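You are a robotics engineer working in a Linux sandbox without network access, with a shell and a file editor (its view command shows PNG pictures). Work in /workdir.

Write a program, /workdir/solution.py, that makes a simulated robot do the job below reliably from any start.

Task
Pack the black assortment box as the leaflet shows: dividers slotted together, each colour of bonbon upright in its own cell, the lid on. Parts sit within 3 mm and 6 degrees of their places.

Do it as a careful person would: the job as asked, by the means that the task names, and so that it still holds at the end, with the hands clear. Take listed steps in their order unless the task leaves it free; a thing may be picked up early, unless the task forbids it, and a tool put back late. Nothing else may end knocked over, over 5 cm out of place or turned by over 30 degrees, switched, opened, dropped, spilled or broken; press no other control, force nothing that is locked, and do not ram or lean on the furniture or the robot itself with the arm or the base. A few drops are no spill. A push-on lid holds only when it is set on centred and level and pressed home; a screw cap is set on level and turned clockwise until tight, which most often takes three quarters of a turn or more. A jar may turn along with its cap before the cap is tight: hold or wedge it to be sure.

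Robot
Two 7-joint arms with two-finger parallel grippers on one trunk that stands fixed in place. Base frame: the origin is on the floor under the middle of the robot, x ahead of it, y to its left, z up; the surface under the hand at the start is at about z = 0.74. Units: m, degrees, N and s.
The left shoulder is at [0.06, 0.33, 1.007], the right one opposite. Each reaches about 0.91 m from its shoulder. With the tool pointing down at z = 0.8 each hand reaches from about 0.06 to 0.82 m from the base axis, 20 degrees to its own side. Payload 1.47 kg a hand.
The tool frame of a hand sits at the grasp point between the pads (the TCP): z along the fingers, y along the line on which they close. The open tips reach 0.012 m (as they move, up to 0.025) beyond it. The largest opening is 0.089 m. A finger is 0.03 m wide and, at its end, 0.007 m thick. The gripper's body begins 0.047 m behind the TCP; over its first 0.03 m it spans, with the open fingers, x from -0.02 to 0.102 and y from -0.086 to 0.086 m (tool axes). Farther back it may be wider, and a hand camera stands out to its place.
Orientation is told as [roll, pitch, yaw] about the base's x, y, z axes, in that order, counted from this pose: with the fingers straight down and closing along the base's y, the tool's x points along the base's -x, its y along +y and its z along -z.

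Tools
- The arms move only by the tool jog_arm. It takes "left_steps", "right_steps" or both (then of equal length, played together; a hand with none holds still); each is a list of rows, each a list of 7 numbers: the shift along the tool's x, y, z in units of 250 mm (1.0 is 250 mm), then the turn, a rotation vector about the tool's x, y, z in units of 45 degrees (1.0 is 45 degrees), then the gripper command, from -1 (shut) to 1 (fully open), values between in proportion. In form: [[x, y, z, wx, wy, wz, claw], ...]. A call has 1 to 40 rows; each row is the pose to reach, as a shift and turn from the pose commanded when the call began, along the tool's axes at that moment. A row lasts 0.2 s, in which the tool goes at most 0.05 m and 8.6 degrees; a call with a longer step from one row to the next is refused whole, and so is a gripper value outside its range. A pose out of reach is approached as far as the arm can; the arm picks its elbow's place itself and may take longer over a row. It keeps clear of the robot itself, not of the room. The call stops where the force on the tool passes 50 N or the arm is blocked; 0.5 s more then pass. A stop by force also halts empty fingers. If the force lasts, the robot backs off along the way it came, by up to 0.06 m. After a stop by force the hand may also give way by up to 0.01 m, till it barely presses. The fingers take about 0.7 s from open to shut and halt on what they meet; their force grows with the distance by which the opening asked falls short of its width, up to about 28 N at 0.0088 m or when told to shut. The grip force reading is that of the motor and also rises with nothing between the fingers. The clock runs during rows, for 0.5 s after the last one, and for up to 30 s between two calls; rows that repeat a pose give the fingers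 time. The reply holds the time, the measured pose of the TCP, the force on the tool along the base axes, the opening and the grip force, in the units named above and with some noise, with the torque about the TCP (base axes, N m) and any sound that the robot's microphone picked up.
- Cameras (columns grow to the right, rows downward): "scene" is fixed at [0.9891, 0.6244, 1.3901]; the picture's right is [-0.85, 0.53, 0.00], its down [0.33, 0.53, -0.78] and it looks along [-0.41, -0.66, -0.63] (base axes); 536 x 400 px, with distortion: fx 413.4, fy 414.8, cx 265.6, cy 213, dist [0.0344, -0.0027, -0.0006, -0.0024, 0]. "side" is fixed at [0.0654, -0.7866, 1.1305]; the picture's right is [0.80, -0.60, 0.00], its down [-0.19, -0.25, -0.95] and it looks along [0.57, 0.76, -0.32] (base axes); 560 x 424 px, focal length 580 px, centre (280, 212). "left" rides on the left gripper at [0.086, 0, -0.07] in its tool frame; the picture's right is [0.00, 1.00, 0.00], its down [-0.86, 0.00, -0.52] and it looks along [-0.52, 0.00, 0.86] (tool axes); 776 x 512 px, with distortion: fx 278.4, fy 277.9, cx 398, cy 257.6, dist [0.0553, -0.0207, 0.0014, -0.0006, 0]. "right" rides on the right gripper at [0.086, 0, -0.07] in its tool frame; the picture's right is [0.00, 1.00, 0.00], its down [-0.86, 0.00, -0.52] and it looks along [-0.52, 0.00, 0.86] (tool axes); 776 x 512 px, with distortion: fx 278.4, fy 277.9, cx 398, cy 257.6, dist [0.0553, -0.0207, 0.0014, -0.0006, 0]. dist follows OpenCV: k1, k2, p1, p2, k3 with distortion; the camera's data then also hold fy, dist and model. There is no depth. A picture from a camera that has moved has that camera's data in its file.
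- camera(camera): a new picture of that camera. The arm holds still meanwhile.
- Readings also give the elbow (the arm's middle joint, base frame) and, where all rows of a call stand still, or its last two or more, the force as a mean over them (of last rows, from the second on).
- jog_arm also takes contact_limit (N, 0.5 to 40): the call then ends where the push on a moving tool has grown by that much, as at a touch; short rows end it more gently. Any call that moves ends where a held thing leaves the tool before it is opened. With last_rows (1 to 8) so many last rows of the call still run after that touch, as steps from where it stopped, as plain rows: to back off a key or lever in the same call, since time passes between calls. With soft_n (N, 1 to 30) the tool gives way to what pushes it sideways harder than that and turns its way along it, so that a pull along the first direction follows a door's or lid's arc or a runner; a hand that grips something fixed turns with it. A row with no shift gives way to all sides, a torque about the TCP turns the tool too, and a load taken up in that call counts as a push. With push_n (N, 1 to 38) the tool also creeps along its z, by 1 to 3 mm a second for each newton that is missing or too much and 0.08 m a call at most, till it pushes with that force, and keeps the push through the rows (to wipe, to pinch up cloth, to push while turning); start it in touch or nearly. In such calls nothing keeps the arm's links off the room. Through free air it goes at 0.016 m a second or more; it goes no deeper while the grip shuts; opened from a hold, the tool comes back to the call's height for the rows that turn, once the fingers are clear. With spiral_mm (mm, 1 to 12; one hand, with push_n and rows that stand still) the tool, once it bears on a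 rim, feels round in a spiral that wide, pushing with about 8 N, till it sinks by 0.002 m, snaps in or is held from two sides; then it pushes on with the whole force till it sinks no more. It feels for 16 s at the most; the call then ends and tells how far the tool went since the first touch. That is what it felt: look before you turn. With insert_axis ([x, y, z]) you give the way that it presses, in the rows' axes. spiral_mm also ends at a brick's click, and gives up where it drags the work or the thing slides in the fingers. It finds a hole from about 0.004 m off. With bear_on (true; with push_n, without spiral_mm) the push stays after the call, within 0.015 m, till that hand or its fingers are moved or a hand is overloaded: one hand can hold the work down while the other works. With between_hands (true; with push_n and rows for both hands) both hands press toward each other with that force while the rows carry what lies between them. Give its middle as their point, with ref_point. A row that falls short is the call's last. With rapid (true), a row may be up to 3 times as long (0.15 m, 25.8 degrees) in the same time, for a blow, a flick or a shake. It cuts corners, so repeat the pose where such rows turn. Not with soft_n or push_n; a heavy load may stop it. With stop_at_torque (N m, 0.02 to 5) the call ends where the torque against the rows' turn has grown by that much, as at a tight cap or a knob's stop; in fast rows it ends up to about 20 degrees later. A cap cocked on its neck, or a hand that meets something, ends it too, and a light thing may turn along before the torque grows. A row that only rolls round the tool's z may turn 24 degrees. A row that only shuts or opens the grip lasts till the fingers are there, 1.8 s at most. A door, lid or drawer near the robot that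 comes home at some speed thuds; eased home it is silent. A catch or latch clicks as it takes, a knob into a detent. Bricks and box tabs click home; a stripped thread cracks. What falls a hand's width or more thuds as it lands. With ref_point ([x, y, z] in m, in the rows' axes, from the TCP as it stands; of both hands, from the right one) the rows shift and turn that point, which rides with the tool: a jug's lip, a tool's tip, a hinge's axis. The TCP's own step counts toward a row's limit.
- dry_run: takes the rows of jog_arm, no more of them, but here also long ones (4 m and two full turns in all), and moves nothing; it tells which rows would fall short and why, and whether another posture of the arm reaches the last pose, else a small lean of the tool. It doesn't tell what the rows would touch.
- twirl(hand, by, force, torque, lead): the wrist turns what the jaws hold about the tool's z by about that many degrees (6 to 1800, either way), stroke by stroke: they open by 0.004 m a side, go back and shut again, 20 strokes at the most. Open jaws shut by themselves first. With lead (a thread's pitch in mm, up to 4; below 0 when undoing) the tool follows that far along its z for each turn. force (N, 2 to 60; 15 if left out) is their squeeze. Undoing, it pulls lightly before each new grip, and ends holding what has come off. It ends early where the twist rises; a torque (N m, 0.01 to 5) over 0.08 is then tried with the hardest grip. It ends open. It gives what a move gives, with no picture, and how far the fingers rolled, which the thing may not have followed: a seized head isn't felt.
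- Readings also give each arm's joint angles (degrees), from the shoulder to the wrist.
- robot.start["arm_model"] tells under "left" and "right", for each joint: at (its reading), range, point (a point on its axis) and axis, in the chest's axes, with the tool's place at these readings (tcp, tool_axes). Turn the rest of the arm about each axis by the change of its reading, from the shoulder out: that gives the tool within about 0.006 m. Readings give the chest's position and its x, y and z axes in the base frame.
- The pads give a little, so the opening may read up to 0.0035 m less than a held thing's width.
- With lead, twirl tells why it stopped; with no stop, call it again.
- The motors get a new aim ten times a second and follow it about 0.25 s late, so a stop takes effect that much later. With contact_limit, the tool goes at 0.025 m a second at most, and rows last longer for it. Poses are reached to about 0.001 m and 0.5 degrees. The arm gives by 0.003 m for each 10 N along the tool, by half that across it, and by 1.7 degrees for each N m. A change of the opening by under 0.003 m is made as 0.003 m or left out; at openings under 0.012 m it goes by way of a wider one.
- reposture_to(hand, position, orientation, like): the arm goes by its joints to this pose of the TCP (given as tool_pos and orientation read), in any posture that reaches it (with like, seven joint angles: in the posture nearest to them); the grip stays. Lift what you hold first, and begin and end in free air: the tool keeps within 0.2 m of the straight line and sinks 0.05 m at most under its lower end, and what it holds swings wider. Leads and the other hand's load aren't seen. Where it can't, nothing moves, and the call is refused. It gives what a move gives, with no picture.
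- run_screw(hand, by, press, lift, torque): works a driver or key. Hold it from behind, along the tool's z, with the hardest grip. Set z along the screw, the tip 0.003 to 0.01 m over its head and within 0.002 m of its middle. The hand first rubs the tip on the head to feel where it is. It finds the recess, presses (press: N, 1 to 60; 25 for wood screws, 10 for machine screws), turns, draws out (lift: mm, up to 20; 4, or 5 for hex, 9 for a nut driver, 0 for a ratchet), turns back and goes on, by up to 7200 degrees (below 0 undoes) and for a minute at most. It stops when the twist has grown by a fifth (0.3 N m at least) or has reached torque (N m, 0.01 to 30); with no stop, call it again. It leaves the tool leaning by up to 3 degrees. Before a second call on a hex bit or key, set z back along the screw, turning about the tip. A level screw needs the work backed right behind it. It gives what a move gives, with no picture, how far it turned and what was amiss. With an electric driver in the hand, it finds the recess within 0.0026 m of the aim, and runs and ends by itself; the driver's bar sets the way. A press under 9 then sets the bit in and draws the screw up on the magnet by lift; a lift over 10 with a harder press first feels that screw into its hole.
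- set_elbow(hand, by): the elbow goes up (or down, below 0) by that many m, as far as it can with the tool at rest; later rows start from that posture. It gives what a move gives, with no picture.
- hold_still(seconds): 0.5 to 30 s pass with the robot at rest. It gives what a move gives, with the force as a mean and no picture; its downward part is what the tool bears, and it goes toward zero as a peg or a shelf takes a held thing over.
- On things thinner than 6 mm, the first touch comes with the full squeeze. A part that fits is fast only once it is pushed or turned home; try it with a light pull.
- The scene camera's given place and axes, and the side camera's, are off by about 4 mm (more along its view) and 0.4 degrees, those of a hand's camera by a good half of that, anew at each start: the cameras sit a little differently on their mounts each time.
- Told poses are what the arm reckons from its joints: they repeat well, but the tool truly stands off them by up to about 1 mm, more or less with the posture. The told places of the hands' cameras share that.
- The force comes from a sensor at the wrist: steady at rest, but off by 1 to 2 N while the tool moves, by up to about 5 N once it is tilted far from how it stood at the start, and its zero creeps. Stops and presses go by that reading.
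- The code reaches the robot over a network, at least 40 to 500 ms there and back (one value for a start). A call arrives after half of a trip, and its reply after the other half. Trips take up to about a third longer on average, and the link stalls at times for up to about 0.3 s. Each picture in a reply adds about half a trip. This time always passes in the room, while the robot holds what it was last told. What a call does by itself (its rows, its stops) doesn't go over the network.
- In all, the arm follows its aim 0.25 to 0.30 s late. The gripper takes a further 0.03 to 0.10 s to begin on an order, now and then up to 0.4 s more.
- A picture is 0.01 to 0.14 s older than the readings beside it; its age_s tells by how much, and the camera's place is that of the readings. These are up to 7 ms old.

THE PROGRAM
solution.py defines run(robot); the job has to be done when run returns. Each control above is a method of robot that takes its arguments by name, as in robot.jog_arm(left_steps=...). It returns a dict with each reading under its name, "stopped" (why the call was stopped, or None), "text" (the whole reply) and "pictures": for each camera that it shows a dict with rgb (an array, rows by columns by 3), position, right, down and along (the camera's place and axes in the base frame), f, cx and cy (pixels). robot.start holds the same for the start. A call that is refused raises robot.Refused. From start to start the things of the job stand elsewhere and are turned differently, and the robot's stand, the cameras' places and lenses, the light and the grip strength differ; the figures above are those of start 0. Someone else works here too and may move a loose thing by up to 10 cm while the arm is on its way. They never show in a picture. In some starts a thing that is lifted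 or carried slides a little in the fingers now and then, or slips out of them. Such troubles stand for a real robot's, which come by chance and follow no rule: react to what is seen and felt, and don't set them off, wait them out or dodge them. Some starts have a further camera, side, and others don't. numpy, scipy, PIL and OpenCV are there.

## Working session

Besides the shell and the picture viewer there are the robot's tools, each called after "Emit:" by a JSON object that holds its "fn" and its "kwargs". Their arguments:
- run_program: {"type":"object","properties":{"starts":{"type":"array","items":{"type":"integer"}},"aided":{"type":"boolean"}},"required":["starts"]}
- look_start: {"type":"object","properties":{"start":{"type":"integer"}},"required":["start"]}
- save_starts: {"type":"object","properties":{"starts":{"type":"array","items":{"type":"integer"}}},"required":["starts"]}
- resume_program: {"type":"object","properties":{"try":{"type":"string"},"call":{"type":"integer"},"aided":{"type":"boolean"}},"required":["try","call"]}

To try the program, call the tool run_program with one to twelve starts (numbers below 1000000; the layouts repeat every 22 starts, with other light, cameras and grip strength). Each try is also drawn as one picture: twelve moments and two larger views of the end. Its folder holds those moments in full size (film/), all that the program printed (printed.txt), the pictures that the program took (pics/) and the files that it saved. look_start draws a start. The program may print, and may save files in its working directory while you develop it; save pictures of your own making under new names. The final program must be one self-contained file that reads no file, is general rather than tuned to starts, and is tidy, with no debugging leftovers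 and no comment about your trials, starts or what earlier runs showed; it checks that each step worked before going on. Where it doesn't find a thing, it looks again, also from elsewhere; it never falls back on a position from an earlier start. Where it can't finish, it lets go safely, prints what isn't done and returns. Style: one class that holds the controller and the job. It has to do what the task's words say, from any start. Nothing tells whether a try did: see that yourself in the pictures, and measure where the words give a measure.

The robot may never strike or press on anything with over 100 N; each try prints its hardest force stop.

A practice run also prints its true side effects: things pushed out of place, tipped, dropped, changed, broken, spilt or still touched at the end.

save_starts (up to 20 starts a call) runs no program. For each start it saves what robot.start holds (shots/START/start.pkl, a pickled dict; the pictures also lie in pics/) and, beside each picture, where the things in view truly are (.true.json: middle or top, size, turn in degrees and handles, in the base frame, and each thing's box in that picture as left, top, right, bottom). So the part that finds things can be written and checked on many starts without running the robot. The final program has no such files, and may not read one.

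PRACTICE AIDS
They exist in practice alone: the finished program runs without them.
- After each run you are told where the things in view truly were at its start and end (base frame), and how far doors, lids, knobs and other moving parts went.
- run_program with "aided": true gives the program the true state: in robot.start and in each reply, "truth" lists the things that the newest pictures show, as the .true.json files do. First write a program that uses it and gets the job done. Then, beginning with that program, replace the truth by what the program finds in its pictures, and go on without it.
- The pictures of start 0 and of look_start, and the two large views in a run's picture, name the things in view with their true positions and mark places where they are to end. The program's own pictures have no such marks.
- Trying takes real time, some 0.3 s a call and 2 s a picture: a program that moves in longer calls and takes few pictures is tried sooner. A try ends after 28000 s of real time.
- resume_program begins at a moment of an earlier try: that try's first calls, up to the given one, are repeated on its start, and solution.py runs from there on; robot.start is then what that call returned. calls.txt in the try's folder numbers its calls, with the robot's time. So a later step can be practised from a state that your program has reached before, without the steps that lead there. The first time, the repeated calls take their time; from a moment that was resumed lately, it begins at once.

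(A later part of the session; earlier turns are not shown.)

```bash
cd /workdir && cat src/control.py
```

```text
# The leaflet: each part with its seat in the frame of the box, whose x runs to the right and y to the back.

CELLS = {name: frame((column * PITCH, row * PITCH, FLOOR + DOME_HEIGHT))
         for row, names in [(0.5, ('cherry', 'lime', 'lemon')), (-0.5, ('coconut', 'apricot', 'espresso'))]
         for column, name in zip((-1, 0, 1), names)}
STEPS = [('long divider', frame(FLOOR * Z)),
         *(('short divider', frame((side * PITCH / 2, 0, FLOOR)) @ turn(Z, 90)) for side in (-1, 1)),
         *CELLS.items(),
         ('lid', frame(LID_SEAT * Z))]


# The robot

HANDS = {'left': 1, 'right': -1}
DOWN = turn(Y, 180)
ARM, WRIST_BACK, WRIST_SIDE = 0.6488, 0.247, 0.076
EASY_JOINTS = [35, -20, -35, 125, -15, 70, 0]
TRAVEL_HEIGHT = TABLE + 0.064
HOVER = 0.05

# Rounds of places from which both hands look over the table: forward, sideways, height, yaw and tilt.
ROUNDS = [[(0.50, 0.26, 0.98, 0, 0), (0.54, 0.24, 0.98, 0, 26), (0.65, 0.33, 1.01, 0, 26)],
          [(0.42, 0.16, 0.95, 0, 10), (0.52, 0.14, 0.95, 0, 20), (0.60, 0.20, 0.97, 0, 26)],
          [(0.42, 0.42, 0.95, 0, 10), (0.52, 0.45, 0.95, 0, 20), (0.62, 0.42, 0.97, 0, 26)]]

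BODY_POINTS = np.array([(x, s * y, z) for s in (-1, 0, 1) for x, y, z in [
    (-0.02, 0.07, -0.05), (0.02, 0.07, -0.05), (0.06, 0.03, -0.047), (0.102, 0.03, -0.047), (0.11, 0.03, -0.1),
    (-0.04, 0.04, -0.09), (-0.065, 0.04, -0.13), (0.05, 0.05, -0.15), (-0.05, 0.05, -0.22), (0.05, 0.05, -0.22)]])


def finger_points(gap):
    """Points on the outside of the fingers, in the tool frame."""
    sections = [(0.012, 0, 0), (0.012, 0.007, 0), (0.0155, 0, 0.004), (0.0155, 0.007, 0.004),
                (0.016, 0.014, 0.02), (0.02, 0.028, 0.045)]
    return np.array([(s * x, t * (gap / 2 + y), tip_depth(gap) - z)
                     for x, y, z in sections for s in (-1, 0, 1) for t in (-1, 1)])


def pointing(place, yaw, tilt=0.0):
    """A tool pose: fingers down, turned by yaw, then tilted so that the camera's side rises."""
    return frame(place) @ turn(Z, yaw) @ turn(Y, tilt) @ DOWN


def raised(pose, by):
    return frame(by * Z) @ pose


def with_tips_at(tool, gap, height):
    """A tool pose, raised or lowered until the fingers' lowest point is at this height."""
    return raised(tool, height - apply(tool, finger_points(gap))[:, 2].min())


def posture(hand, tool):
    """The reach that is left at a tool pose, the wrist's twist there and the bearing of the arm."""
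    arm = tool[:3, 3] - WRIST_BACK * tool[:3, 2] - (0.06, 0.33 * HANDS[hand], 1.007)
    x, y, z = arm @ tool[:3, :3]
    return Record(spare=ARM - np.hypot(z, np.hypot(x, y) - WRIST_SIDE), twist=bearing((x, y)), bearing=bearing(arm))


def nearer_hand(place):
    return 'left' if place[1] > -0.02 else 'right'


def shortfall(value, wanted):
    """0 where a value is as large as wanted, 1 where it is zero, and steeply more below that."""
    return max(0.0, 1 - value / wanted) ** 2 + 100 * max(0.0, -value / wanted)


# Grips. Each has the tool's pose in the thing's frame, the openings to come with and to ask for, and
# the width that is then held. A thing held in a makeshift grip can't go into the box just so.

def grip_at(tips, wide, tight, width, cost, hands=tuple(HANDS), makeshift=False):
    return Record(pose=tips @ frame(-tip_depth(width) * Z), wide=wide, tight=tight, width=width,
                  cost=cost, hands=hands, makeshift=makeshift)


def lid_grips():
    """The bow, across its width or else from end to end."""
    return [grip_at(pointing((0, 0, LID_TOP + 0.003 + lift), yaw, tilt), wide, 0.0, width, cost + tilt / 30)
            for yaws, wide, width, cost in [((0, 180), 0.042, 0.018, 0), ((90, 270), 0.075, 0.052, 0.5)]
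            for yaw in yaws for tilt in range(0, 45, 4) for lift in [0.012 * np.sin(np.radians(tilt))]]


def face_grips(name):
    """A divider's upper half; a short one beside its middle, where the long one will cross it."""
    offsets = (-0.0195, 0.0195) if name == 'short divider' else (0.0,)
    return [grip_at(pointing((x, 0, HIGH - 0.011 + 0.008 * np.sin(np.radians(abs(tilt)))), yaw, tilt),
                    0.02, 0.0, THICK, abs(tilt) / 30 + 0.5 * (x * (90 - yaw) < 0))
            for x in offsets for yaw in (0, 180) for tilt in (-12, -6, 0, 6, 12, 18)]


def edge_grips(divider):
    """A lying divider, lightly by its long edges: near an end for handing it over, or else just to move it."""
    down = -np.sign(divider.pose[2, 1]) * Y
    costs = {0.018: 0, 0.03: 0, 0: 1} if divider.name == 'short divider' else {0.037: 0, 0.05: 0, 0.018: 1, 0: 1}
    middle = THICK / 2 * down + HIGH / 2 * Z
    return [grip_at(frame(middle + way * x * X, np.c_[np.cross(side * Z, down), side * Z, down]),
                    0.028, 0.019, HIGH, cost, (hand,), True)
            for hand, side in HANDS.items() for x, cost in costs.items() for way in (-1, 1)]


def bonbon_grips(bonbon):
    """Gently round the middle; a toppled one from as far as may be to its top, so that the wrist can right it."""
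    def round_middle(tool, cost, makeshift):
        return grip_at(tool @ frame(0.003 * Z), 0.044, 0.025, 2 * DOME, cost, makeshift=makeshift)

    if lean(bonbon.pose) < 38:
        return [round_middle(pointing((0, 0, 0), yaw, tilt), abs(tilt) / 30, False)
                for yaw in range(0, 360, 15) for tilt in (-16, -8, 0, 8, 16, 24)]
    place, top = bonbon.pose[:3, 3], bearing(bonbon.pose[:, 2])
    return [round_middle(inv(bonbon.pose) @ pointing(place, top + yaw, tilt), np.sqrt(abs(tilt - best) / 6), True)
            for yaw, best in [(0, 50), (180, -20)] for tilt in range(-20, 51, 7)]


def grips_for(thing):
    if thing.name in DIVIDERS:
        return face_grips(thing.name) if lean(thing.pose) < 42 else edge_grips(thing)
    return lid_grips() if thing.name == 'lid' else bonbon_grips(thing)


class Packer:
    """Drives the robot through the leaflet's steps."""

    def __init__(self, robot):
        self.robot = robot
        self.readings, self.tool = {}, {}
        self.read(robot.start)
        self.aim = dict(self.tool)
        self.gap = dict.fromkeys(HANDS, OPEN)
        self.mount = dict.fromkeys(HANDS, CAMERA)
        self.told = {hand: inv(self.tool[hand]) @ told_camera(robot.start['pictures'][hand]) for hand in HANDS}
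        self.box = self.to_tall = self.to_low = None
        self.sightings, self.last_seen, self.bad_grips = [], {}, []
        self.loads, self.done = {}, []

    # Moving

    def read(self, reply):
        self.readings.update(reply)
        for hand in HANDS:
            axes = Rotation.from_euler('xyz', self.readings[hand + '_orientation'], degrees=True).as_matrix()
            self.tool[hand] = frame(self.readings[hand + '_tool_pos'], axes) @ DOWN

    def path(self, hand, goal, step=0.045, start=None):
        """Poses on the straight way to a goal, turning the way that the wrist allows."""
        start = self.aim[hand] if start is None else start
        yaw = wrap(bearing(goal[:, 1]) - bearing(start[:, 1]))
        if abs(yaw) > 5 or apart(start, goal) > 0.15:
            now, then = posture(hand, start), posture(hand, goal)
            twist = HANDS[hand] * self.readings[hand + '_joint angles'][6]
            expected = then.twist - twist + wrap(then.bearing - now.bearing)
            yaw = expected + wrap(yaw - expected)
        rest = Rotation.from_matrix((inv(start) @ turn(Z, -yaw) @ goal)[:3, :3]).as_rotvec(degrees=True)
        count = int(max(apart(start, goal) / step, (abs(yaw) + norm(rest)) / 8)) + 1
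        return [frame(start[:3, 3] + share * (goal - start)[:3, 3],
                      (turn(Z, share * yaw) @ start @ turn(unit(rest), share * norm(rest)))[:3, :3])
                for share in np.arange(1, count + 1) / count]

    def jog(self, paths, **options):
        """Plays a list of poses for each hand named; False if the arm was stopped or fell short.

        Rows count from the pose last commanded. That pose is kept in self.aim and drawn toward
        the measured one, which averages out the joints' friction.
        """
        count, before = max(map(len, paths.values())), dict(self.aim)
        for first in range(0, count, 40):
            steps = {}
            for hand, poses in paths.items():
                part = (poses + poses[-1:] * count)[first:min(first + 40, count)]
                steps[hand + '_steps'] = [
                    [*map(float, move[:3, 3] / 0.25),
                     *map(float, Rotation.from_matrix(move[:3, :3]).as_rotvec(degrees=True) / 45),
                     float(2 * self.gap[hand] / OPEN - 1)] for move in inv(self.aim[hand]) @ part]
                self.aim[hand] = part[-1]
            self.read(self.robot.jog_arm(**steps, **options))
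            if self.readings['stopped'] or any(apart(self.aim[hand], self.tool[hand]) > 0.02 for hand in paths):
                break
        arrived = not self.readings['stopped']
        for hand in paths:
            error = inv(self.aim[hand]) @ self.tool[hand]
            twist = Rotation.from_matrix(error[:3, :3]).as_rotvec(degrees=True)
            touching = norm(self.readings[hand + '_wrist_force']) > 2.5 and norm(error[:3, 3]) < 0.012
            if self.readings['stopped'] or (not touching and (norm(error[:3, 3]) > 0.003 or norm(twist) > 1.5)):
                self.aim[hand], arrived = self.tool[hand], False
            elif not touching and apart(before[hand], self.aim[hand]) > 0.002:
                self.aim[hand] = self.aim[hand] @ frame(0.3 * error[:3, 3]) @ turn(twist, 0.3)
        return arrived

    def move(self, hand, goal, step=0.045, **options):
        return self.jog({hand: self.path(hand, goal, step)}, **options)

    def settle(self, hand, goal, tolerance):
        """Takes out what the joints' friction left of the way to a goal; False if the hand can't get there."""
        for _ in range(4):
            error = (goal - self.tool[hand])[:3, 3]
            if (abs(error) < tolerance).all() or self.readings['stopped']:
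                break
            self.move(hand, frame(0.6 * error) @ self.aim[hand] if norm(error) < 0.0015 else goal, contact_limit=5)
        return apart(goal, self.tool[hand]) < 0.0025

    def set_gap(self, hand, gap):
        self.gap[hand] = gap
        self.jog({hand: [self.aim[hand]]})

    def glide(self, hand, goal):
        """Goes up, over everything on the table and round the leaflet, and down to a pose."""
        hanging = 0.0 if hand not in self.loads else 0.04 if self.loads[hand].name == 'lid' else 0.012

        def above(pose):
            lowest = apply(pose, np.r_[finger_points(self.gap[hand]), BODY_POINTS])[:, 2].min()
            return raised(pose, max(0.0, TRAVEL_HEIGHT + hanging - lowest))

        def leeway(pose):
            return min(self.room(pose), posture(hand, pose).spare)

        start = self.aim[hand]
        if norm((goal - start)[:2, 3]) < 0.02 and goal[:3, 0] @ start[:3, 0] > 0.97:
            arrived = self.move(hand, goal, 0.02)
        else:
            poses = [above(pose) for pose in self.path(hand, above(goal), 0.04, above(start))]
            bow = np.sin(np.pi * np.arange(1, len(poses) + 1) / len(poses))
            for back in np.arange(0, 0.16, 0.02):
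                detour = [frame(-back * share * X) @ pose for share, pose in zip(bow, poses)]
                if min(map(leeway, detour)) >= min(0.015, leeway(poses[0]), leeway(poses[-1])) - 0.002:
                    break
            way = self.path(hand, above(start), 0.016) + [above(start)] + detour + detour[-1:]
            way += self.path(hand, goal, 0.02, way[-1])
            arrived = self.jog({hand: [frame((a + (b - a) * k / count)[:3, 3], b[:3, :3])
                                       for a, b in zip([start] + way, way)
                                       for count in [int(apart(a, b) / 0.047) + 1] for k in range(1, count + 1)]})
        nearly = not self.readings['stopped'] and apart(goal, self.tool[hand]) < 0.03
        return arrived or (nearly and self.move(hand, goal, 0.02))

    def travel(self, hand, goal):
        """Glides to a pose; where the arm falls short, it tries once more from an easy posture."""
        if self.glide(hand, goal):
            return True
        if self.readings['stopped']:
            return False
        self.rest(hand)
        return self.glide(hand, goal)

    def twist_of(self, hand):
        return abs(np.subtract(self.readings[hand + '_joint angles'], EASY_JOINTS))

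    def unwind(self, hand, place):
        """Brings an arm that has got twisted, or has fallen short of a place, there in its easy posture."""
        if self.twist_of(hand).max() > 55 or norm(self.tool[hand][:3, 3] - place) > 0.03:
            if self.tool[hand][2, 3] < 0.9:
                self.move(hand, raised(self.tool[hand], 0.1))
            with suppress(self.robot.Refused):
                self.read(self.robot.reposture_to(hand=hand, position=list(place), orientation=[0, 0, 180],
                                                  like=EASY_JOINTS))
            self.aim[hand] = self.tool[hand]

    def rest(self, hand):
        home = (0.38, 0.46 * HANDS[hand], 0.98)
        if apart(self.tool[hand], frame(home)) > 0.03:
            self.glide(hand, pointing(home, 180))
        self.unwind(hand, home)

    def park(self, but=None):
        """Rests the hands; one that is needed next only if its shoulder has got twisted."""
        for hand in HANDS:
            if hand != but or self.twist_of(hand)[:3].max() > 75:
                self.rest(hand)

    # Looking

    def look(self, hand):
        picture = self.robot.camera(camera=hand)['pictures'][hand]
        self.tool[hand] = told_camera(picture) @ inv(self.told[hand])
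        return make_view(picture, self.tool[hand], self.mount[hand], self.readings[hand + '_finger_gap'])

    def look_down(self, hand, place, height):
        """A view from straight over a place on the table, with the hand held as is easiest."""
        def cost(tool):
            return self.strain(hand, tool) + abs(lean(tool) - 165) / 40 - 0.2 * tool[:3, 0] @ self.aim[hand][:3, 0]

        eye = np.array((*place[:2], TABLE + height))
        tools = [pointing((0, 0, 0), yaw, tilt) for yaw in range(0, 360, 30) for tilt in (5, 15, 25)]
        self.park(but=hand)
        self.travel(hand, min((frame(eye - apply(tool, CAMERA[:3, 3])) @ tool for tool in tools), key=cost))
        return self.look(hand)

    def survey(self, stations):
        """The views of both hands from a round of places."""
        views = {hand: [] for hand in HANDS}
        for x, y, z, yaw, tilt in stations:
            self.jog({hand: self.path(hand, pointing((x, side * y, z), 180 + side * yaw, tilt))
                      for hand, side in HANDS.items()})
            for hand, side in HANDS.items():
                if tilt == 0:
                    self.unwind(hand, (x, side * y, z))
                views[hand].append(self.look(hand))
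        return views

    def get_bearings(self):
        """Calibrates the hand cameras, finds the box and the parts, and maps what is in the way."""
< truncated lines 302-533 >
...       else:
            self.remember(seen)
            self.bad_grips += [(seen.pose @ grip.pose @ turn(Z, flip), 3.0) for flip in (0, 180)]
        self.let_go(hand, grip.wide)
        return None

    def confirm(self, thing, view, in_sight):
        """The thing as a close view shows it, if it is still where it was thought to be."""
        near = [other for other in self.notice(view) if is_same(other, thing, 0.015)]
        seen = refine(thing, [view], (8, 5, 3, 2))
        if thing.name in FLAVOURS:
            seen = near[0] if near else best_stance(seen, [view])
            known = near or lean(seen.pose) > 100 or has_its_colour(seen, view)
            if known and seen.share > 0.55 and apart(seen.pose, thing.pose) < 0.015:
                return shifted(thing, seen)
        elif seen.share > 0.65 * in_sight and seen.doubt[0] < 0.0022 and apart(seen.pose, thing.pose) < 0.012:
            return seen
        self.forget(*self.sightings_of(thing))
        if near:
            self.remember(near[0])
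        return None

    @staticmethod
    def study(thing, views, grip):
        """The thing as two close views show it; a bonbon keeps its axes unless it leans otherwise than thought."""
        if thing.name in FLAVOURS:
            seen = best_stance(thing, views)
            return shifted(thing, seen) if lean_alike(seen.pose, thing.pose) else seen
        seen = refine(thing, views)
        seen.share = max(seen.share, refine(seen, views[-1:]).share)
        return right_way_up(seen, views) if grip.width == HIGH else seen

    def close_on(self, hand, goal, grip):
        """Centres the fingers and closes them; True if they then hold the thing's width."""
        if grip.width == HIGH:
            self.settle(hand, goal @ frame(-0.004 * Z), 0.001)
            self.move(hand, goal @ frame(0.002 * Z), 0.0008, contact_limit=1.5)
        elif not self.settle(hand, goal, 0.001):
            return False
        self.set_gap(hand, grip.tight)
        return self.holding(hand, grip)

    def holding(self, hand, grip):
        gap = self.readings[hand + '_finger_gap']
        return max(grip.tight + 0.0008, grip.width - 0.004) < gap < grip.width + 0.003

    @staticmethod
    def squared(held, grip):
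        """A pose in the hand once the fingers have centred the thing and squared it up."""
        meant = inv(grip.pose)
        change = Rotation.from_matrix(held[:3, :3] @ meant[:3, :3].T).as_rotvec(degrees=True)
        return frame((held[0, 3], meant[1, 3], held[2, 3]), (turn(Y, change[1]) @ meant)[:3, :3])

    def hand_over(self, load, places):
        """Passes a divider that is held by its edges to the other hand, which takes it by its faces."""
        giver, side = load.hand, HANDS[load.hand]
        taker = next(hand for hand in HANDS if hand != giver)
        self.move(giver, self.aim[giver] @ frame(-0.012 * Z), 0.004)
        meeting = frame((0.46, 0.015 * side, TABLE + 0.12)) @ turn(X, -45 * side) @ pointing((0, 0, 0), 180)
        grips = [changed(grip, hands=(taker,)) for grip in face_grips(load.name)
                 for tool in [meeting @ load.held @ grip.pose]
                 if tool[0, 0] > 0.98 and abs(tool[0, 3] - meeting[0, 3]) > 0.03]
        if not (grips and self.holding(giver, load.grip) and self.travel(giver, meeting)
                and self.holding(giver, load.grip)):
            return None
        thing = Record(name=load.name, pose=self.tool[giver] @ load.held, hidden=0.0)
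        passed = self.take(thing, self.plan(thing, grips, places), in_sight=0.55)
        self.forget(*self.sightings_of(thing))
        if passed:
            self.let_go(giver, 0.034)
        self.rest(giver if passed else taker)
        return passed

    def let_go(self, hand, gap):
        self.loads.pop(hand, None)
        self.set_gap(hand, gap)
        self.move(hand, self.aim[hand] @ frame(-0.045 * Z), 0.015)

    def set_down(self, load):
        """Puts a held thing on a free spot of the table: upright, or on its side where the wrist can't right it."""
        def cost(tool):
            angle = lean(tool @ load.held)
            return self.strain(hand, tool) + (angle if angle < 40 else 48 + abs(angle - 90)) / 8 - lean(tool) / 100

        hand, spots = load.hand, table_grid(0.02).reshape(-1, 3)
        free = np.min([read_map(self.to_low, spots)] + [distance_to(thing, spots) for thing in self.obstacles()], 0)
        spot = spots[np.argmax(free.clip(0, 0.09) - 0.15 * norm(spots - (0.48, self.tool[hand][1, 3], TABLE), axis=1))]
        origin = spot + 0.016 * (load.name in FLAVOURS) * Z
        tools = [pointing((0, 0, 0), yaw, tilt) for yaw in range(0, 360, 30) for tilt in range(-20, 55, 5)]
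        goal = min((frame(origin - (tool @ load.held)[:3, 3]) @ tool for tool in tools), key=cost)
        if self.travel(hand, raised(goal, 0.015)):
            self.move(hand, raised(goal, -0.006), 0.0015, contact_limit=2)

    def empty(self, hand):
        """Sets down what a hand still holds and opens it."""
        load = self.loads.get(hand)
        if load and self.holding(hand, load.grip):
            self.set_down(load)
        if load:
            self.let_go(hand, load.grip.wide)

    def start_afresh(self, name, hand):
        """After a slip or a failed try: frees the hand and looks for the thing where it was last."""
        self.empty(hand)
        self.last_seen[name] = self.tool[hand][:3, 3]
        self.search(name, self.last_seen[name])

    # Putting things into the box

    def carry(self, load, height):
        """Brings a load over its place and sees how it lies in the hand. Returns the box's pose, or None."""
        hand = load.hand
        if not self.travel(hand, self.over(self.box, load, height)) or not self.holding(hand, load.grip):
            return None
        view = self.look(hand)
        if load.name not in FLAVOURS:
            slack = (3, 2, 2, 2, 2, 1) if load.name == 'lid' else (3, 0.3, 0.7, 0, 0, 0.3)
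            held = fit_thing(load.name, load.held, [changed(view, camera=self.mount[hand])], slack, (12, 6, 3, 2))
            load.held = held.pose if held.share > 0.6 else load.held
        box = self.refit_box(view)
        return box.pose if box.seen or load.name == 'lid' else None

    @staticmethod
    def over(box, load, height):
        """The tool pose that holds a load at this height over its place."""
        return raised(box @ load.place, height) @ inv(load.held)

    def slide_home(self, load, shifts, force):
        """Lowers a divider or the lid into its seat, a little to one side wherever it meets the rim."""
        hand = load.hand
        for shift in shifts:
            box = self.carry(load, 0.034)
            if box is None:
                return False
            aim = frame((box @ load.place)[:3, :3] @ (*shift, 0) / 1000) @ box
            self.move(hand, self.over(aim, load, 0.021), 0.005)
            self.move(hand, self.over(aim, load, -0.005), 0.0015, contact_limit=3)
            if (self.tool[hand] - self.over(aim, load, 0))[2, 3] < 0.012:
                self.move(hand, raised(self.aim[hand], -0.014), 0.002, contact_limit=force)
                if (self.tool[hand] - self.over(aim, load, 0))[2, 3] < 0.007:
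                    self.let_go(hand, load.grip.width + 0.012)
                    return self.is_seated(load)
        return False

    def is_seated(self, load):
        """Whether the top of a divider or of the lid is where it belongs, seen from one side or else the other."""
        for aside in sorted(apply(self.box @ load.place, [-0.03 * Y, 0.03 * Y]), key=norm):
            view = self.look_down(load.hand, aside, 0.2)
            if load.name == 'lid':
                seat, slack = self.box @ load.place, (2, 2, 3, 1, 2, 2)
            else:
                seat, slack = self.refit_box(view).pose @ load.place, (0.7, 0.7, 3, 0, 3, 1)
            seen = fit_thing(load.name, seat, [view], slack, hidden=HIGH)
            if seen.share > 0.65 and abs(seen.pose - seat)[:3, 3].max() < 0.004 and lean(seen.pose) < 5:
                return True
        return False

    def drop_in(self, load):
        """Lets a bonbon go with the finger tips just over the dividers, as no cell has room for them."""
        hand = load.hand
        box = self.carry(load, 0.036)
        if box is None:
            return False
        goal = with_tips_at(self.over(box, load, 0), load.grip.width, box[2, 3] + FLOOR + HIGH + 0.0018)
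        self.move(hand, goal, 0.004, contact_limit=4)
        if not self.settle(hand, goal, (0.0005, 0.0005, 0.001)) or not self.holding(hand, load.grip):
            return False
        self.let_go(hand, 0.03)
        return self.centre(hand, load.name)

    def centre(self, hand, name):
        """Looks down into a bonbon's cell and pushes it to the middle; True once it is seen upright there."""
        misses = 0
        for pushes in range(7):
            view = self.look_down(hand, (self.box @ CELLS[name])[:3, 3] - 0.012 * misses * X, 0.18)
            seat = self.refit_box(view).pose @ CELLS[name]
            offset = offset_in_cell(name, seat, view)
            if offset is None:
                misses += 1
            elif norm(offset) < (0.002 if pushes < 4 else 0.0026):
                return True
            else:
                hand = self.nudge(seat[:3, 3], offset)
            if misses == 3:
                break
        return False

    def straddle(self, place, way, gap):
        """Sets a hand's fingers along a way about a place in a cell, just over the dividers.

        Returns the hand, the pose meant for it and whether it got there.
        """
        tips = place[2] - DOME_HEIGHT + HIGH + 0.0012
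        hand, tool = min(((hand, with_tips_at(pointing(place, bearing(way) + side), gap, tips))
                          for hand in HANDS for side in (-90, 90)), key=lambda pair: self.strain(*pair))
        self.park(but=hand)
        self.gap[hand] = gap
        there = self.travel(hand, raised(tool, 0.015)) and self.move(hand, tool, 0.003, contact_limit=3)
        return hand, tool, there and self.settle(hand, tool, 0.0006)

    def nudge(self, middle, offset):
        """Pushes a bonbon back by its offset with one finger tip. Returns the hand used."""
        hand, _, there = self.straddle(middle + offset, offset, 0.026)
        if there:
            self.move(hand, frame(-offset - 0.0046 * unit(offset)) @ self.aim[hand], 0.001, contact_limit=3)
        self.move(hand, frame(0.02 * Z + 0.004 * unit(offset)) @ self.aim[hand], 0.005)
        return hand

    def lift_out(self, name, middle, shift):
        """Takes a bonbon from a cell to the table.

        One finger pushes it to the wall and works its way down behind it. Then the hand rolls, so
        that this finger gets under the bonbon's middle while the other stays over the low rim.
        """
        def way():
            return (low - self.aim[hand])[:3, 3]

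        out = self.box[:3, 1] * np.sign((middle - self.box[:3, 3]) @ self.box[:3, 1])
        grip = grip_at(pointing((0, 0, 0.002), 0), 0.034, 0.03, 2 * DOME, 0)
        hand, tool, there = self.straddle(middle + shift * out, out, grip.wide)
        low = frame((0.0063 - shift) * out + (RIM - FLOOR - HIGH - 0.0004) * Z) @ tool
        for back in (0.007, 0.004, 0.003):
            if there and way()[2] < -0.002:
                self.move(hand, frame((way() @ out + 0.0065) * out) @ self.aim[hand], 0.0015, contact_limit=3)
                self.move(hand, frame(np.clip(way() @ out, -back, 0) * out) @ self.aim[hand], 0.002)
                self.move(hand, raised(self.aim[hand], way()[2]), 0.001, contact_limit=3)
        if there and way()[2] >= -0.002:
            tips = frame(middle + 0.005 * out + 0.002 * Z, (turn(np.cross(out, Z), 10) @ tool)[:3, :3])
            self.gap[hand] = grip.tight
            self.move(hand, tips @ frame(-tip_depth(grip.tight) * Z), 0.001, contact_limit=3)
            while grip.tight > 0.022 and self.squeeze(hand) < 2:
                grip.tight -= 0.003
                self.set_gap(hand, grip.tight)
            grip.width = self.readings[hand + '_finger_gap']
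        if self.holding(hand, grip):
            self.loads[hand] = Record(name=name, hand=hand, grip=grip, held=inv(grip.pose))
            self.move(hand, raised(self.aim[hand], 0.025), 0.004)
            self.start_afresh(name, hand)
        else:
            self.let_go(hand, grip.wide)

    def squeeze(self, hand):
        """The force with which both fingers press on a thing."""
        return self.readings[hand + '_grasp_force'] - abs(self.readings[hand + '_wrist_force'] @ self.tool[hand][:3, 1])

    def check_cells(self):
        """One look at all the cells, and a closer one wherever it leaves a doubt. A fallen lid comes off first."""
        if apart(self.locate('lid').pose, self.box) < 0.12:
            self.start_afresh('lid', self.fetch('lid', [frame(), turn(Z, 180)]).hand)
        view = self.look_down('left', self.box[:3, 3], 0.18)
        box = self.refit_box(view).pose
        for name, seat in CELLS.items():
            offset = offset_in_cell(name, box @ seat, view)
            if (offset is None or norm(offset) > 0.0022) and not self.centre('left', name):
                raise RuntimeError(f'the {name} no longer stands in the middle of its cell')

    def put(self, name, seat):
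        """One step of the leaflet, tried afresh until the part is seen in its seat."""
        yaws = range(0, 360, 30 if name in FLAVOURS else 180)
        for _ in range(6):
            if name == 'lid':
                self.check_cells()
            load = self.fetch(name, [seat @ turn(Z, yaw) for yaw in yaws])
            if name in FLAVOURS:
                placed = self.drop_in(load)
            elif name in DIVIDERS:
                placed = self.slide_home(load, [(0, 0), (1.1, 0), (-1.1, 0), (2.4, 0), (-2.4, 0)], 6)
            else:
                placed = self.slide_home(load, [(0, 0), (1.5, 1.5), (-1.5, -1.5), (1.5, -1.5), (-1.5, 1.5)], 16)
            if placed:
                return
            self.start_afresh(name, load.hand)
            if name in FLAVOURS and not self.surest(name, 0.6) and self.centre(load.hand, name):
                return
        raise RuntimeError(f'the {name} would not go into its place')

    def pack(self):
        """Follows the leaflet; where a step can't be finished, lets go and tells what is left."""
        try:
            self.get_bearings()
            for name, seat in STEPS:
                self.put(name, seat)
                self.done.append((name, seat))
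        except (RuntimeError, self.robot.Refused) as trouble:
            print(f'Stopped: {trouble}. Not done: ' + ', '.join(name for name, _ in STEPS[len(self.done):]) + '.')
        if self.to_tall is not None:
            for hand in HANDS:
                self.empty(hand)
            self.park()


def run(robot):
    Packer(robot).pack()
```

```bash
cd /workdir && sed -n 298,545p src/control.py
```

```text
        return views

    def get_bearings(self):
        """Calibrates the hand cameras, finds the box and the parts, and maps what is in the way."""
        views = []
        first = {hand: make_view(self.robot.start['pictures'][hand], self.tool[hand], CAMERA, OPEN) for hand in HANDS}
        for stations in ROUNDS:
            for hand, seen in self.survey(stations).items():
                if stations is ROUNDS[0]:
                    seen.insert(0, first[hand])
                    self.mount[hand] = fit_mount(seen)
                views += [changed(view, camera=view.tool @ self.mount[hand]) for view in seen]
            if self.find_box(views):
                break
        else:
            raise RuntimeError('the box was not found')

        grid, bare = table_grid(MAP_CELL), bare_table(views)
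        big = ~bare & ~within(self.box, (0.11, 0.075), grid) & (grid[..., 0] > 0.55)
        self.to_tall = distance_map(big & (distance_map(distance_map(~big) > 0.075) < 0.105))
        for view in views:
            self.notice(view)
        for thing in self.obstacles():
            if thing.name in FLAVOURS:
                bare |= norm(grid[..., :2] - thing.pose[:2, 3], axis=2) < 0.028
        self.to_low = distance_map(~bare)

    def find_box(self, views):
        boxes = good((box for view in views for box in find_boxes(view)), 0, 0)
        if boxes:
            self.box = frame((*boxes[0].pose[:2, 3], TABLE)) @ turn(Z, bearing(boxes[0].pose[:, 0]) % 180 - 180)
        return bool(boxes)

    def refit_box(self, view):
        """The box as this hand sees it from where it stands, or else as it was last seen."""
        box = fit_thing('box', self.box, [view], (2.5, 2.5, 0.8, 0, 0, 0.8), (7, 4, 2, 2))
        if box.share < 0.33 or box.count < 18:
            return Record(pose=self.box, seen=False)
        if box.count >= 100:
            self.box = frame((*box.pose[:2, 3], TABLE), box.pose[:3, :3])
        return Record(pose=box.pose, seen=True)

    def is_table(self, points):
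        return read_map(self.to_tall, points) > 0

    def is_open_table(self, points):
        return self.is_table(points) & ~within(self.box, BOX_OUTSIDE, points)

    def notice(self, view):
        """Notes the loose things that a view shows, and returns them."""
        things = [thing for thing in find_dividers(view) + find_lids(view) + find_bonbons(view, self.is_open_table)
                  if self.is_open_table(thing.pose[:3, 3]) and not self.is_upturned(thing)]
        for thing in things:
            same = self.sightings_of(thing)
            thing.range = apart(view.camera, thing.pose)
            nearest = min([thing] + same, key=lambda seen: seen.range - 0.05 * (seen is thing))
            self.forget(*same)
            self.sightings.append(changed(nearest, votes=thing.share ** 3 + sum(old.votes for old in same)))
        return things

    def is_upturned(self, thing):
        """Whether what looks like the espresso is the brown cup of another bonbon that is known to lie there."""
        return thing.name == 'espresso' and any(seen.name != thing.name and apart(seen.pose, thing.pose) < 0.012
                                                for seen in self.obstacles())

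    def remember(self, thing):
        """Notes a thing that has been studied closely, so that no mere glance overrules it."""
        self.forget(*self.sightings_of(thing))
        self.sightings.append(changed(thing, range=0.0, votes=20.0))

    def sightings_of(self, thing):
        return [seen for seen in self.sightings if is_same(seen, thing)]

    def forget(self, *things):
        self.sightings = [seen for seen in self.sightings if all(seen is not thing for thing in things)]

    def obstacles(self):
        """The box, what is in it, and the loose things that were seen clearly."""
        packed = [Record(name=name, pose=self.box @ seat) for name, seat in [('box', frame())] + self.done]
        return packed + [seen for seen in self.sightings if seen.votes > 0.5]

    def search(self, name, place):
        """Looks from two sides for a thing that has fallen, or has been moved, near a place."""
        views = [self.look_down(nearer_hand(place), place + (shift, shift, 0), 0.23) for shift in (-0.035, 0.035)]
        if not self.refit_box(views[1]).seen:
            self.find_box(views)
        self.go_through(name, views)

    def go_through(self, name, views):
        """Notes what views of one hand show, and a thing of this name that a fall has made hard to know."""
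        known = self.obstacles()
        for view in views:
            self.notice(view)
        if name in DIVIDERS:
            dividers = [thing for thing in known if thing.name in DIVIDERS]
            for divider in find_fallen(name, views, dividers, self.is_table):
                heights = [seen.pose[2, 3] - divider.pose[2, 3] for seen in self.sightings_of(divider) if seen.hidden]
                if lean(divider.pose) > 10 or not any(abs(height) < 0.003 for height in heights):
                    self.remember(divider)
        elif name == 'lid':
            for lid in find_fallen_lid(views):
                self.remember(lid)
        else:
            # On its head any bonbon shows only its brown cup, and passes for a further espresso.
            for seen in self.obstacles():
                if seen.name == 'espresso' != name and all(apart(seen.pose, old.pose) > 0.02 for old in known):
                    seen.name, seen.votes = name, 0.7

    def search_box(self, name):
        """Looks for a bonbon that has fallen on the dividers or into a cell; from a cell it is lifted out."""
        for shift in (0, -0.003, 0.003, 0, -0.005, 0.005, -0.002, 0.002):
            view = self.look_down(nearer_hand(self.box[:3, 3]), self.box[:3, 3], 0.2)
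            box, height = self.refit_box(view).pose, FLOOR + HIGH + DOME_HEIGHT
            for bonbon in find_bonbons(view, lambda points: within(box, BOX_OUTSIDE, points), height):
                in_cell = any(within(box @ seat, 0.011, bonbon.pose[:3, 3]) for seat in CELLS.values())
                if bonbon.name == name and (bonbon.pose[2, 3] > TABLE + height - 0.009 or not in_cell):
                    place = on_level(view, project(view, bonbon.pose[:3, 3]), TABLE + height)[0]
                    self.remember(changed(bonbon, pose=frame(place)))
            seat = find_filled([box @ CELLS[other] for other in CELLS if other not in dict(self.done)], view)
            if seat is not None and not self.surest(name, 0.6):
                self.lift_out(name, seat[:3, 3], shift)
            if seat is None or self.surest(name, 0.6):
                return

    def surest(self, name, votes):
        return max((seen for seen in self.sightings if seen.name == name and seen.votes > votes),
                   key=lambda seen: seen.votes, default=None)

    def locate(self, name):
        """The surest sighting of a thing; without one, looks where it was last and then all over the table."""
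        if not self.surest(name, 0.6) and name in self.last_seen and name in FLAVOURS:
            self.search_box(name)
        if not self.surest(name, 0.6) and name in self.last_seen:
            self.search(name, self.last_seen[name])
        for stations, votes in zip(ROUNDS, (0.6, 0.6, 0.0)):
            if not self.surest(name, votes):
                self.park()
                for views in self.survey(stations).values():
                    self.go_through(name, views)
        thing = self.surest(name, 0.0)
        if not thing:
            raise RuntimeError(f'the {name} was not found')
        return thing

    # Planning

    def room(self, tool):
        """How far the hand is from the leaflet, which leans back, and from other big things."""
        points = apply(tool, BODY_POINTS)
        return read_map(self.to_tall, points - 0.3 * (points[:, 2:] - TABLE) * X).min() - MAP_CELL

    def strain(self, hand, tool):
        """The cost of a tool pose for an arm: reach, twist and room."""
        low, high = posture(hand, tool), posture(hand, tool @ frame(-HOVER * Z))
        return (3 * shortfall(min(low.spare, high.spare) - 0.003, 0.025) + 2 * shortfall(165 - abs(low.twist), 70)
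                + 4 * shortfall(self.room(tool) - 0.002, 0.04) - 1.5 * min(low.spare, 0.15)
                + shortfall(apply(tool, BODY_POINTS)[:, 2].min() - TABLE - 0.03, 0.025))

    def crowding(self, thing, grip):
        """The cost of the hand coming near other things in a grip, or of trying a failed grip again."""
        tool = thing.pose @ grip.pose
        fingers, body = apply(tool, finger_points(grip.wide)), apply(tool, BODY_POINTS)
        others = [other for other in self.obstacles() if not is_same(other, thing)]
        nearest = min(distance_to(other, np.r_[fingers, body]).min() for other in others)
        failures = [cost for bad, cost in self.bad_grips
                    if apart(tool, bad) < 0.008 and (tool[:3, :3] * bad[:3, :3]).sum() > 2.8]
        low = np.maximum(read_map(self.to_low, fingers), fingers[:, 2] - TABLE - 0.014)
        return (5 * (1 - min(nearest, 0.016) / 0.016) ** 2 + 4 * (1 - low / 0.014).clip(0).mean()
                + 2 * shortfall(fingers[:, 2].min() - TABLE + 0.004, 0.01)
                + 2 * ((low == 0) & (fingers[:, 2] < TABLE + 0.003)).any()
                + (np.degrees(tool[2, 1]) / 5) ** 2 * (thing.name in FLAVOURS) + sum(failures))

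    def plan(self, thing, grips, places):
        """The cheapest hand, grip and place in the box for a thing."""
        plans = [Record(name=thing.name, hand=hand, grip=grip, cost=cost + self.strain(hand, thing.pose @ grip.pose))
                 for grip in grips for cost in [grip.cost + self.crowding(thing, grip)] for hand in grip.hands]
        best = None
        for plan in sorted(plans, key=lambda plan: plan.cost):
            if best and plan.cost > best.cost + 0.3:
                break
            if not plan.grip.makeshift:
                cost, plan.place = min(((self.strain(plan.hand, self.box @ place @ plan.grip.pose), place)
                                        for place in places), key=lambda pair: pair[0])
                plan.cost += cost
            best = plan if not best or plan.cost < best.cost else best
        return best

    # Taking and letting go

    def fetch(self, name, places):
        """Finds a thing and gets it into a hand so that it can go to one of the places."""
        for _ in range(20):
            thing = self.locate(name)
            plan = self.plan(thing, grips_for(thing), places)
            if plan.cost > 40:
                self.forget(thing)
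                continue
            self.last_seen[name] = thing.pose[:3, 3]
            self.park(but=plan.hand)
            load = self.take(thing, plan)
            if load and load.grip.makeshift:
                load = self.hand_over(load, places) if name in DIVIDERS else None
                if not load:
                    self.start_afresh(name, plan.hand)
            if load:
                return load
        raise RuntimeError(f'the {name} could not be gripped')

    def take(self, thing, plan, in_sight=1.0):
        """Studies a thing from above and again with the fingers round it, then grips it. Returns the load."""
        hand, grip = plan.hand, plan.grip
        self.gap[hand] = grip.wide
        if not self.travel(hand, thing.pose @ grip.pose @ frame(-HOVER * Z)):
            self.bad_grips.append((thing.pose @ grip.pose, 3.0))
            return None
        self.bad_grips.append((thing.pose @ grip.pose, 0.4))
        view = self.look(hand)
        seen = self.confirm(thing, view, in_sight)
        if not seen:
            return None
        if self.crowding(seen, grip) > self.crowding(thing, grip) + 2:
            self.remember(seen)
            return None
        goal = seen.pose @ grip.pose @ frame(-0.005 * (grip.width == HIGH) * Z)
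        near = self.path(hand, goal @ frame(-0.032 * Z), 0.01)
        reached = self.jog({hand: near + self.path(hand, goal, 0.005, near[-1])}, contact_limit=4)
        seen = self.study(seen, [view, self.look(hand)], grip)
        if seen.share < 0.55 * in_sight:
            self.forget(*self.sightings_of(thing))
        elif not lean_alike(seen.pose, thing.pose):
            self.remember(seen)
        elif reached and self.close_on(hand, seen.pose @ grip.pose, grip):
            self.forget(*self.sightings_of(seen))
            self.loads[hand] = changed(plan, held=self.squared(inv(self.tool[hand]) @ seen.pose, grip))
            return self.loads[hand]
        else:
            self.remember(seen)
            self.bad_grips += [(seen.pose @ grip.pose @ turn(Z, flip), 3.0) for flip in (0, 180)]
        self.let_go(hand, grip.wide)
        return None

    def confirm(self, thing, view, in_sight):
        """The thing as a close view shows it, if it is still where it was thought to be."""
        near = [other for other in self.notice(view) if is_same(other, thing, 0.015)]
        seen = refine(thing, [view], (8, 5, 3, 2))
        if thing.name in FLAVOURS:
            seen = near[0] if near else best_stance(seen, [view])
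            known = near or lean(seen.pose) > 100 or has_its_colour(seen, view)
```

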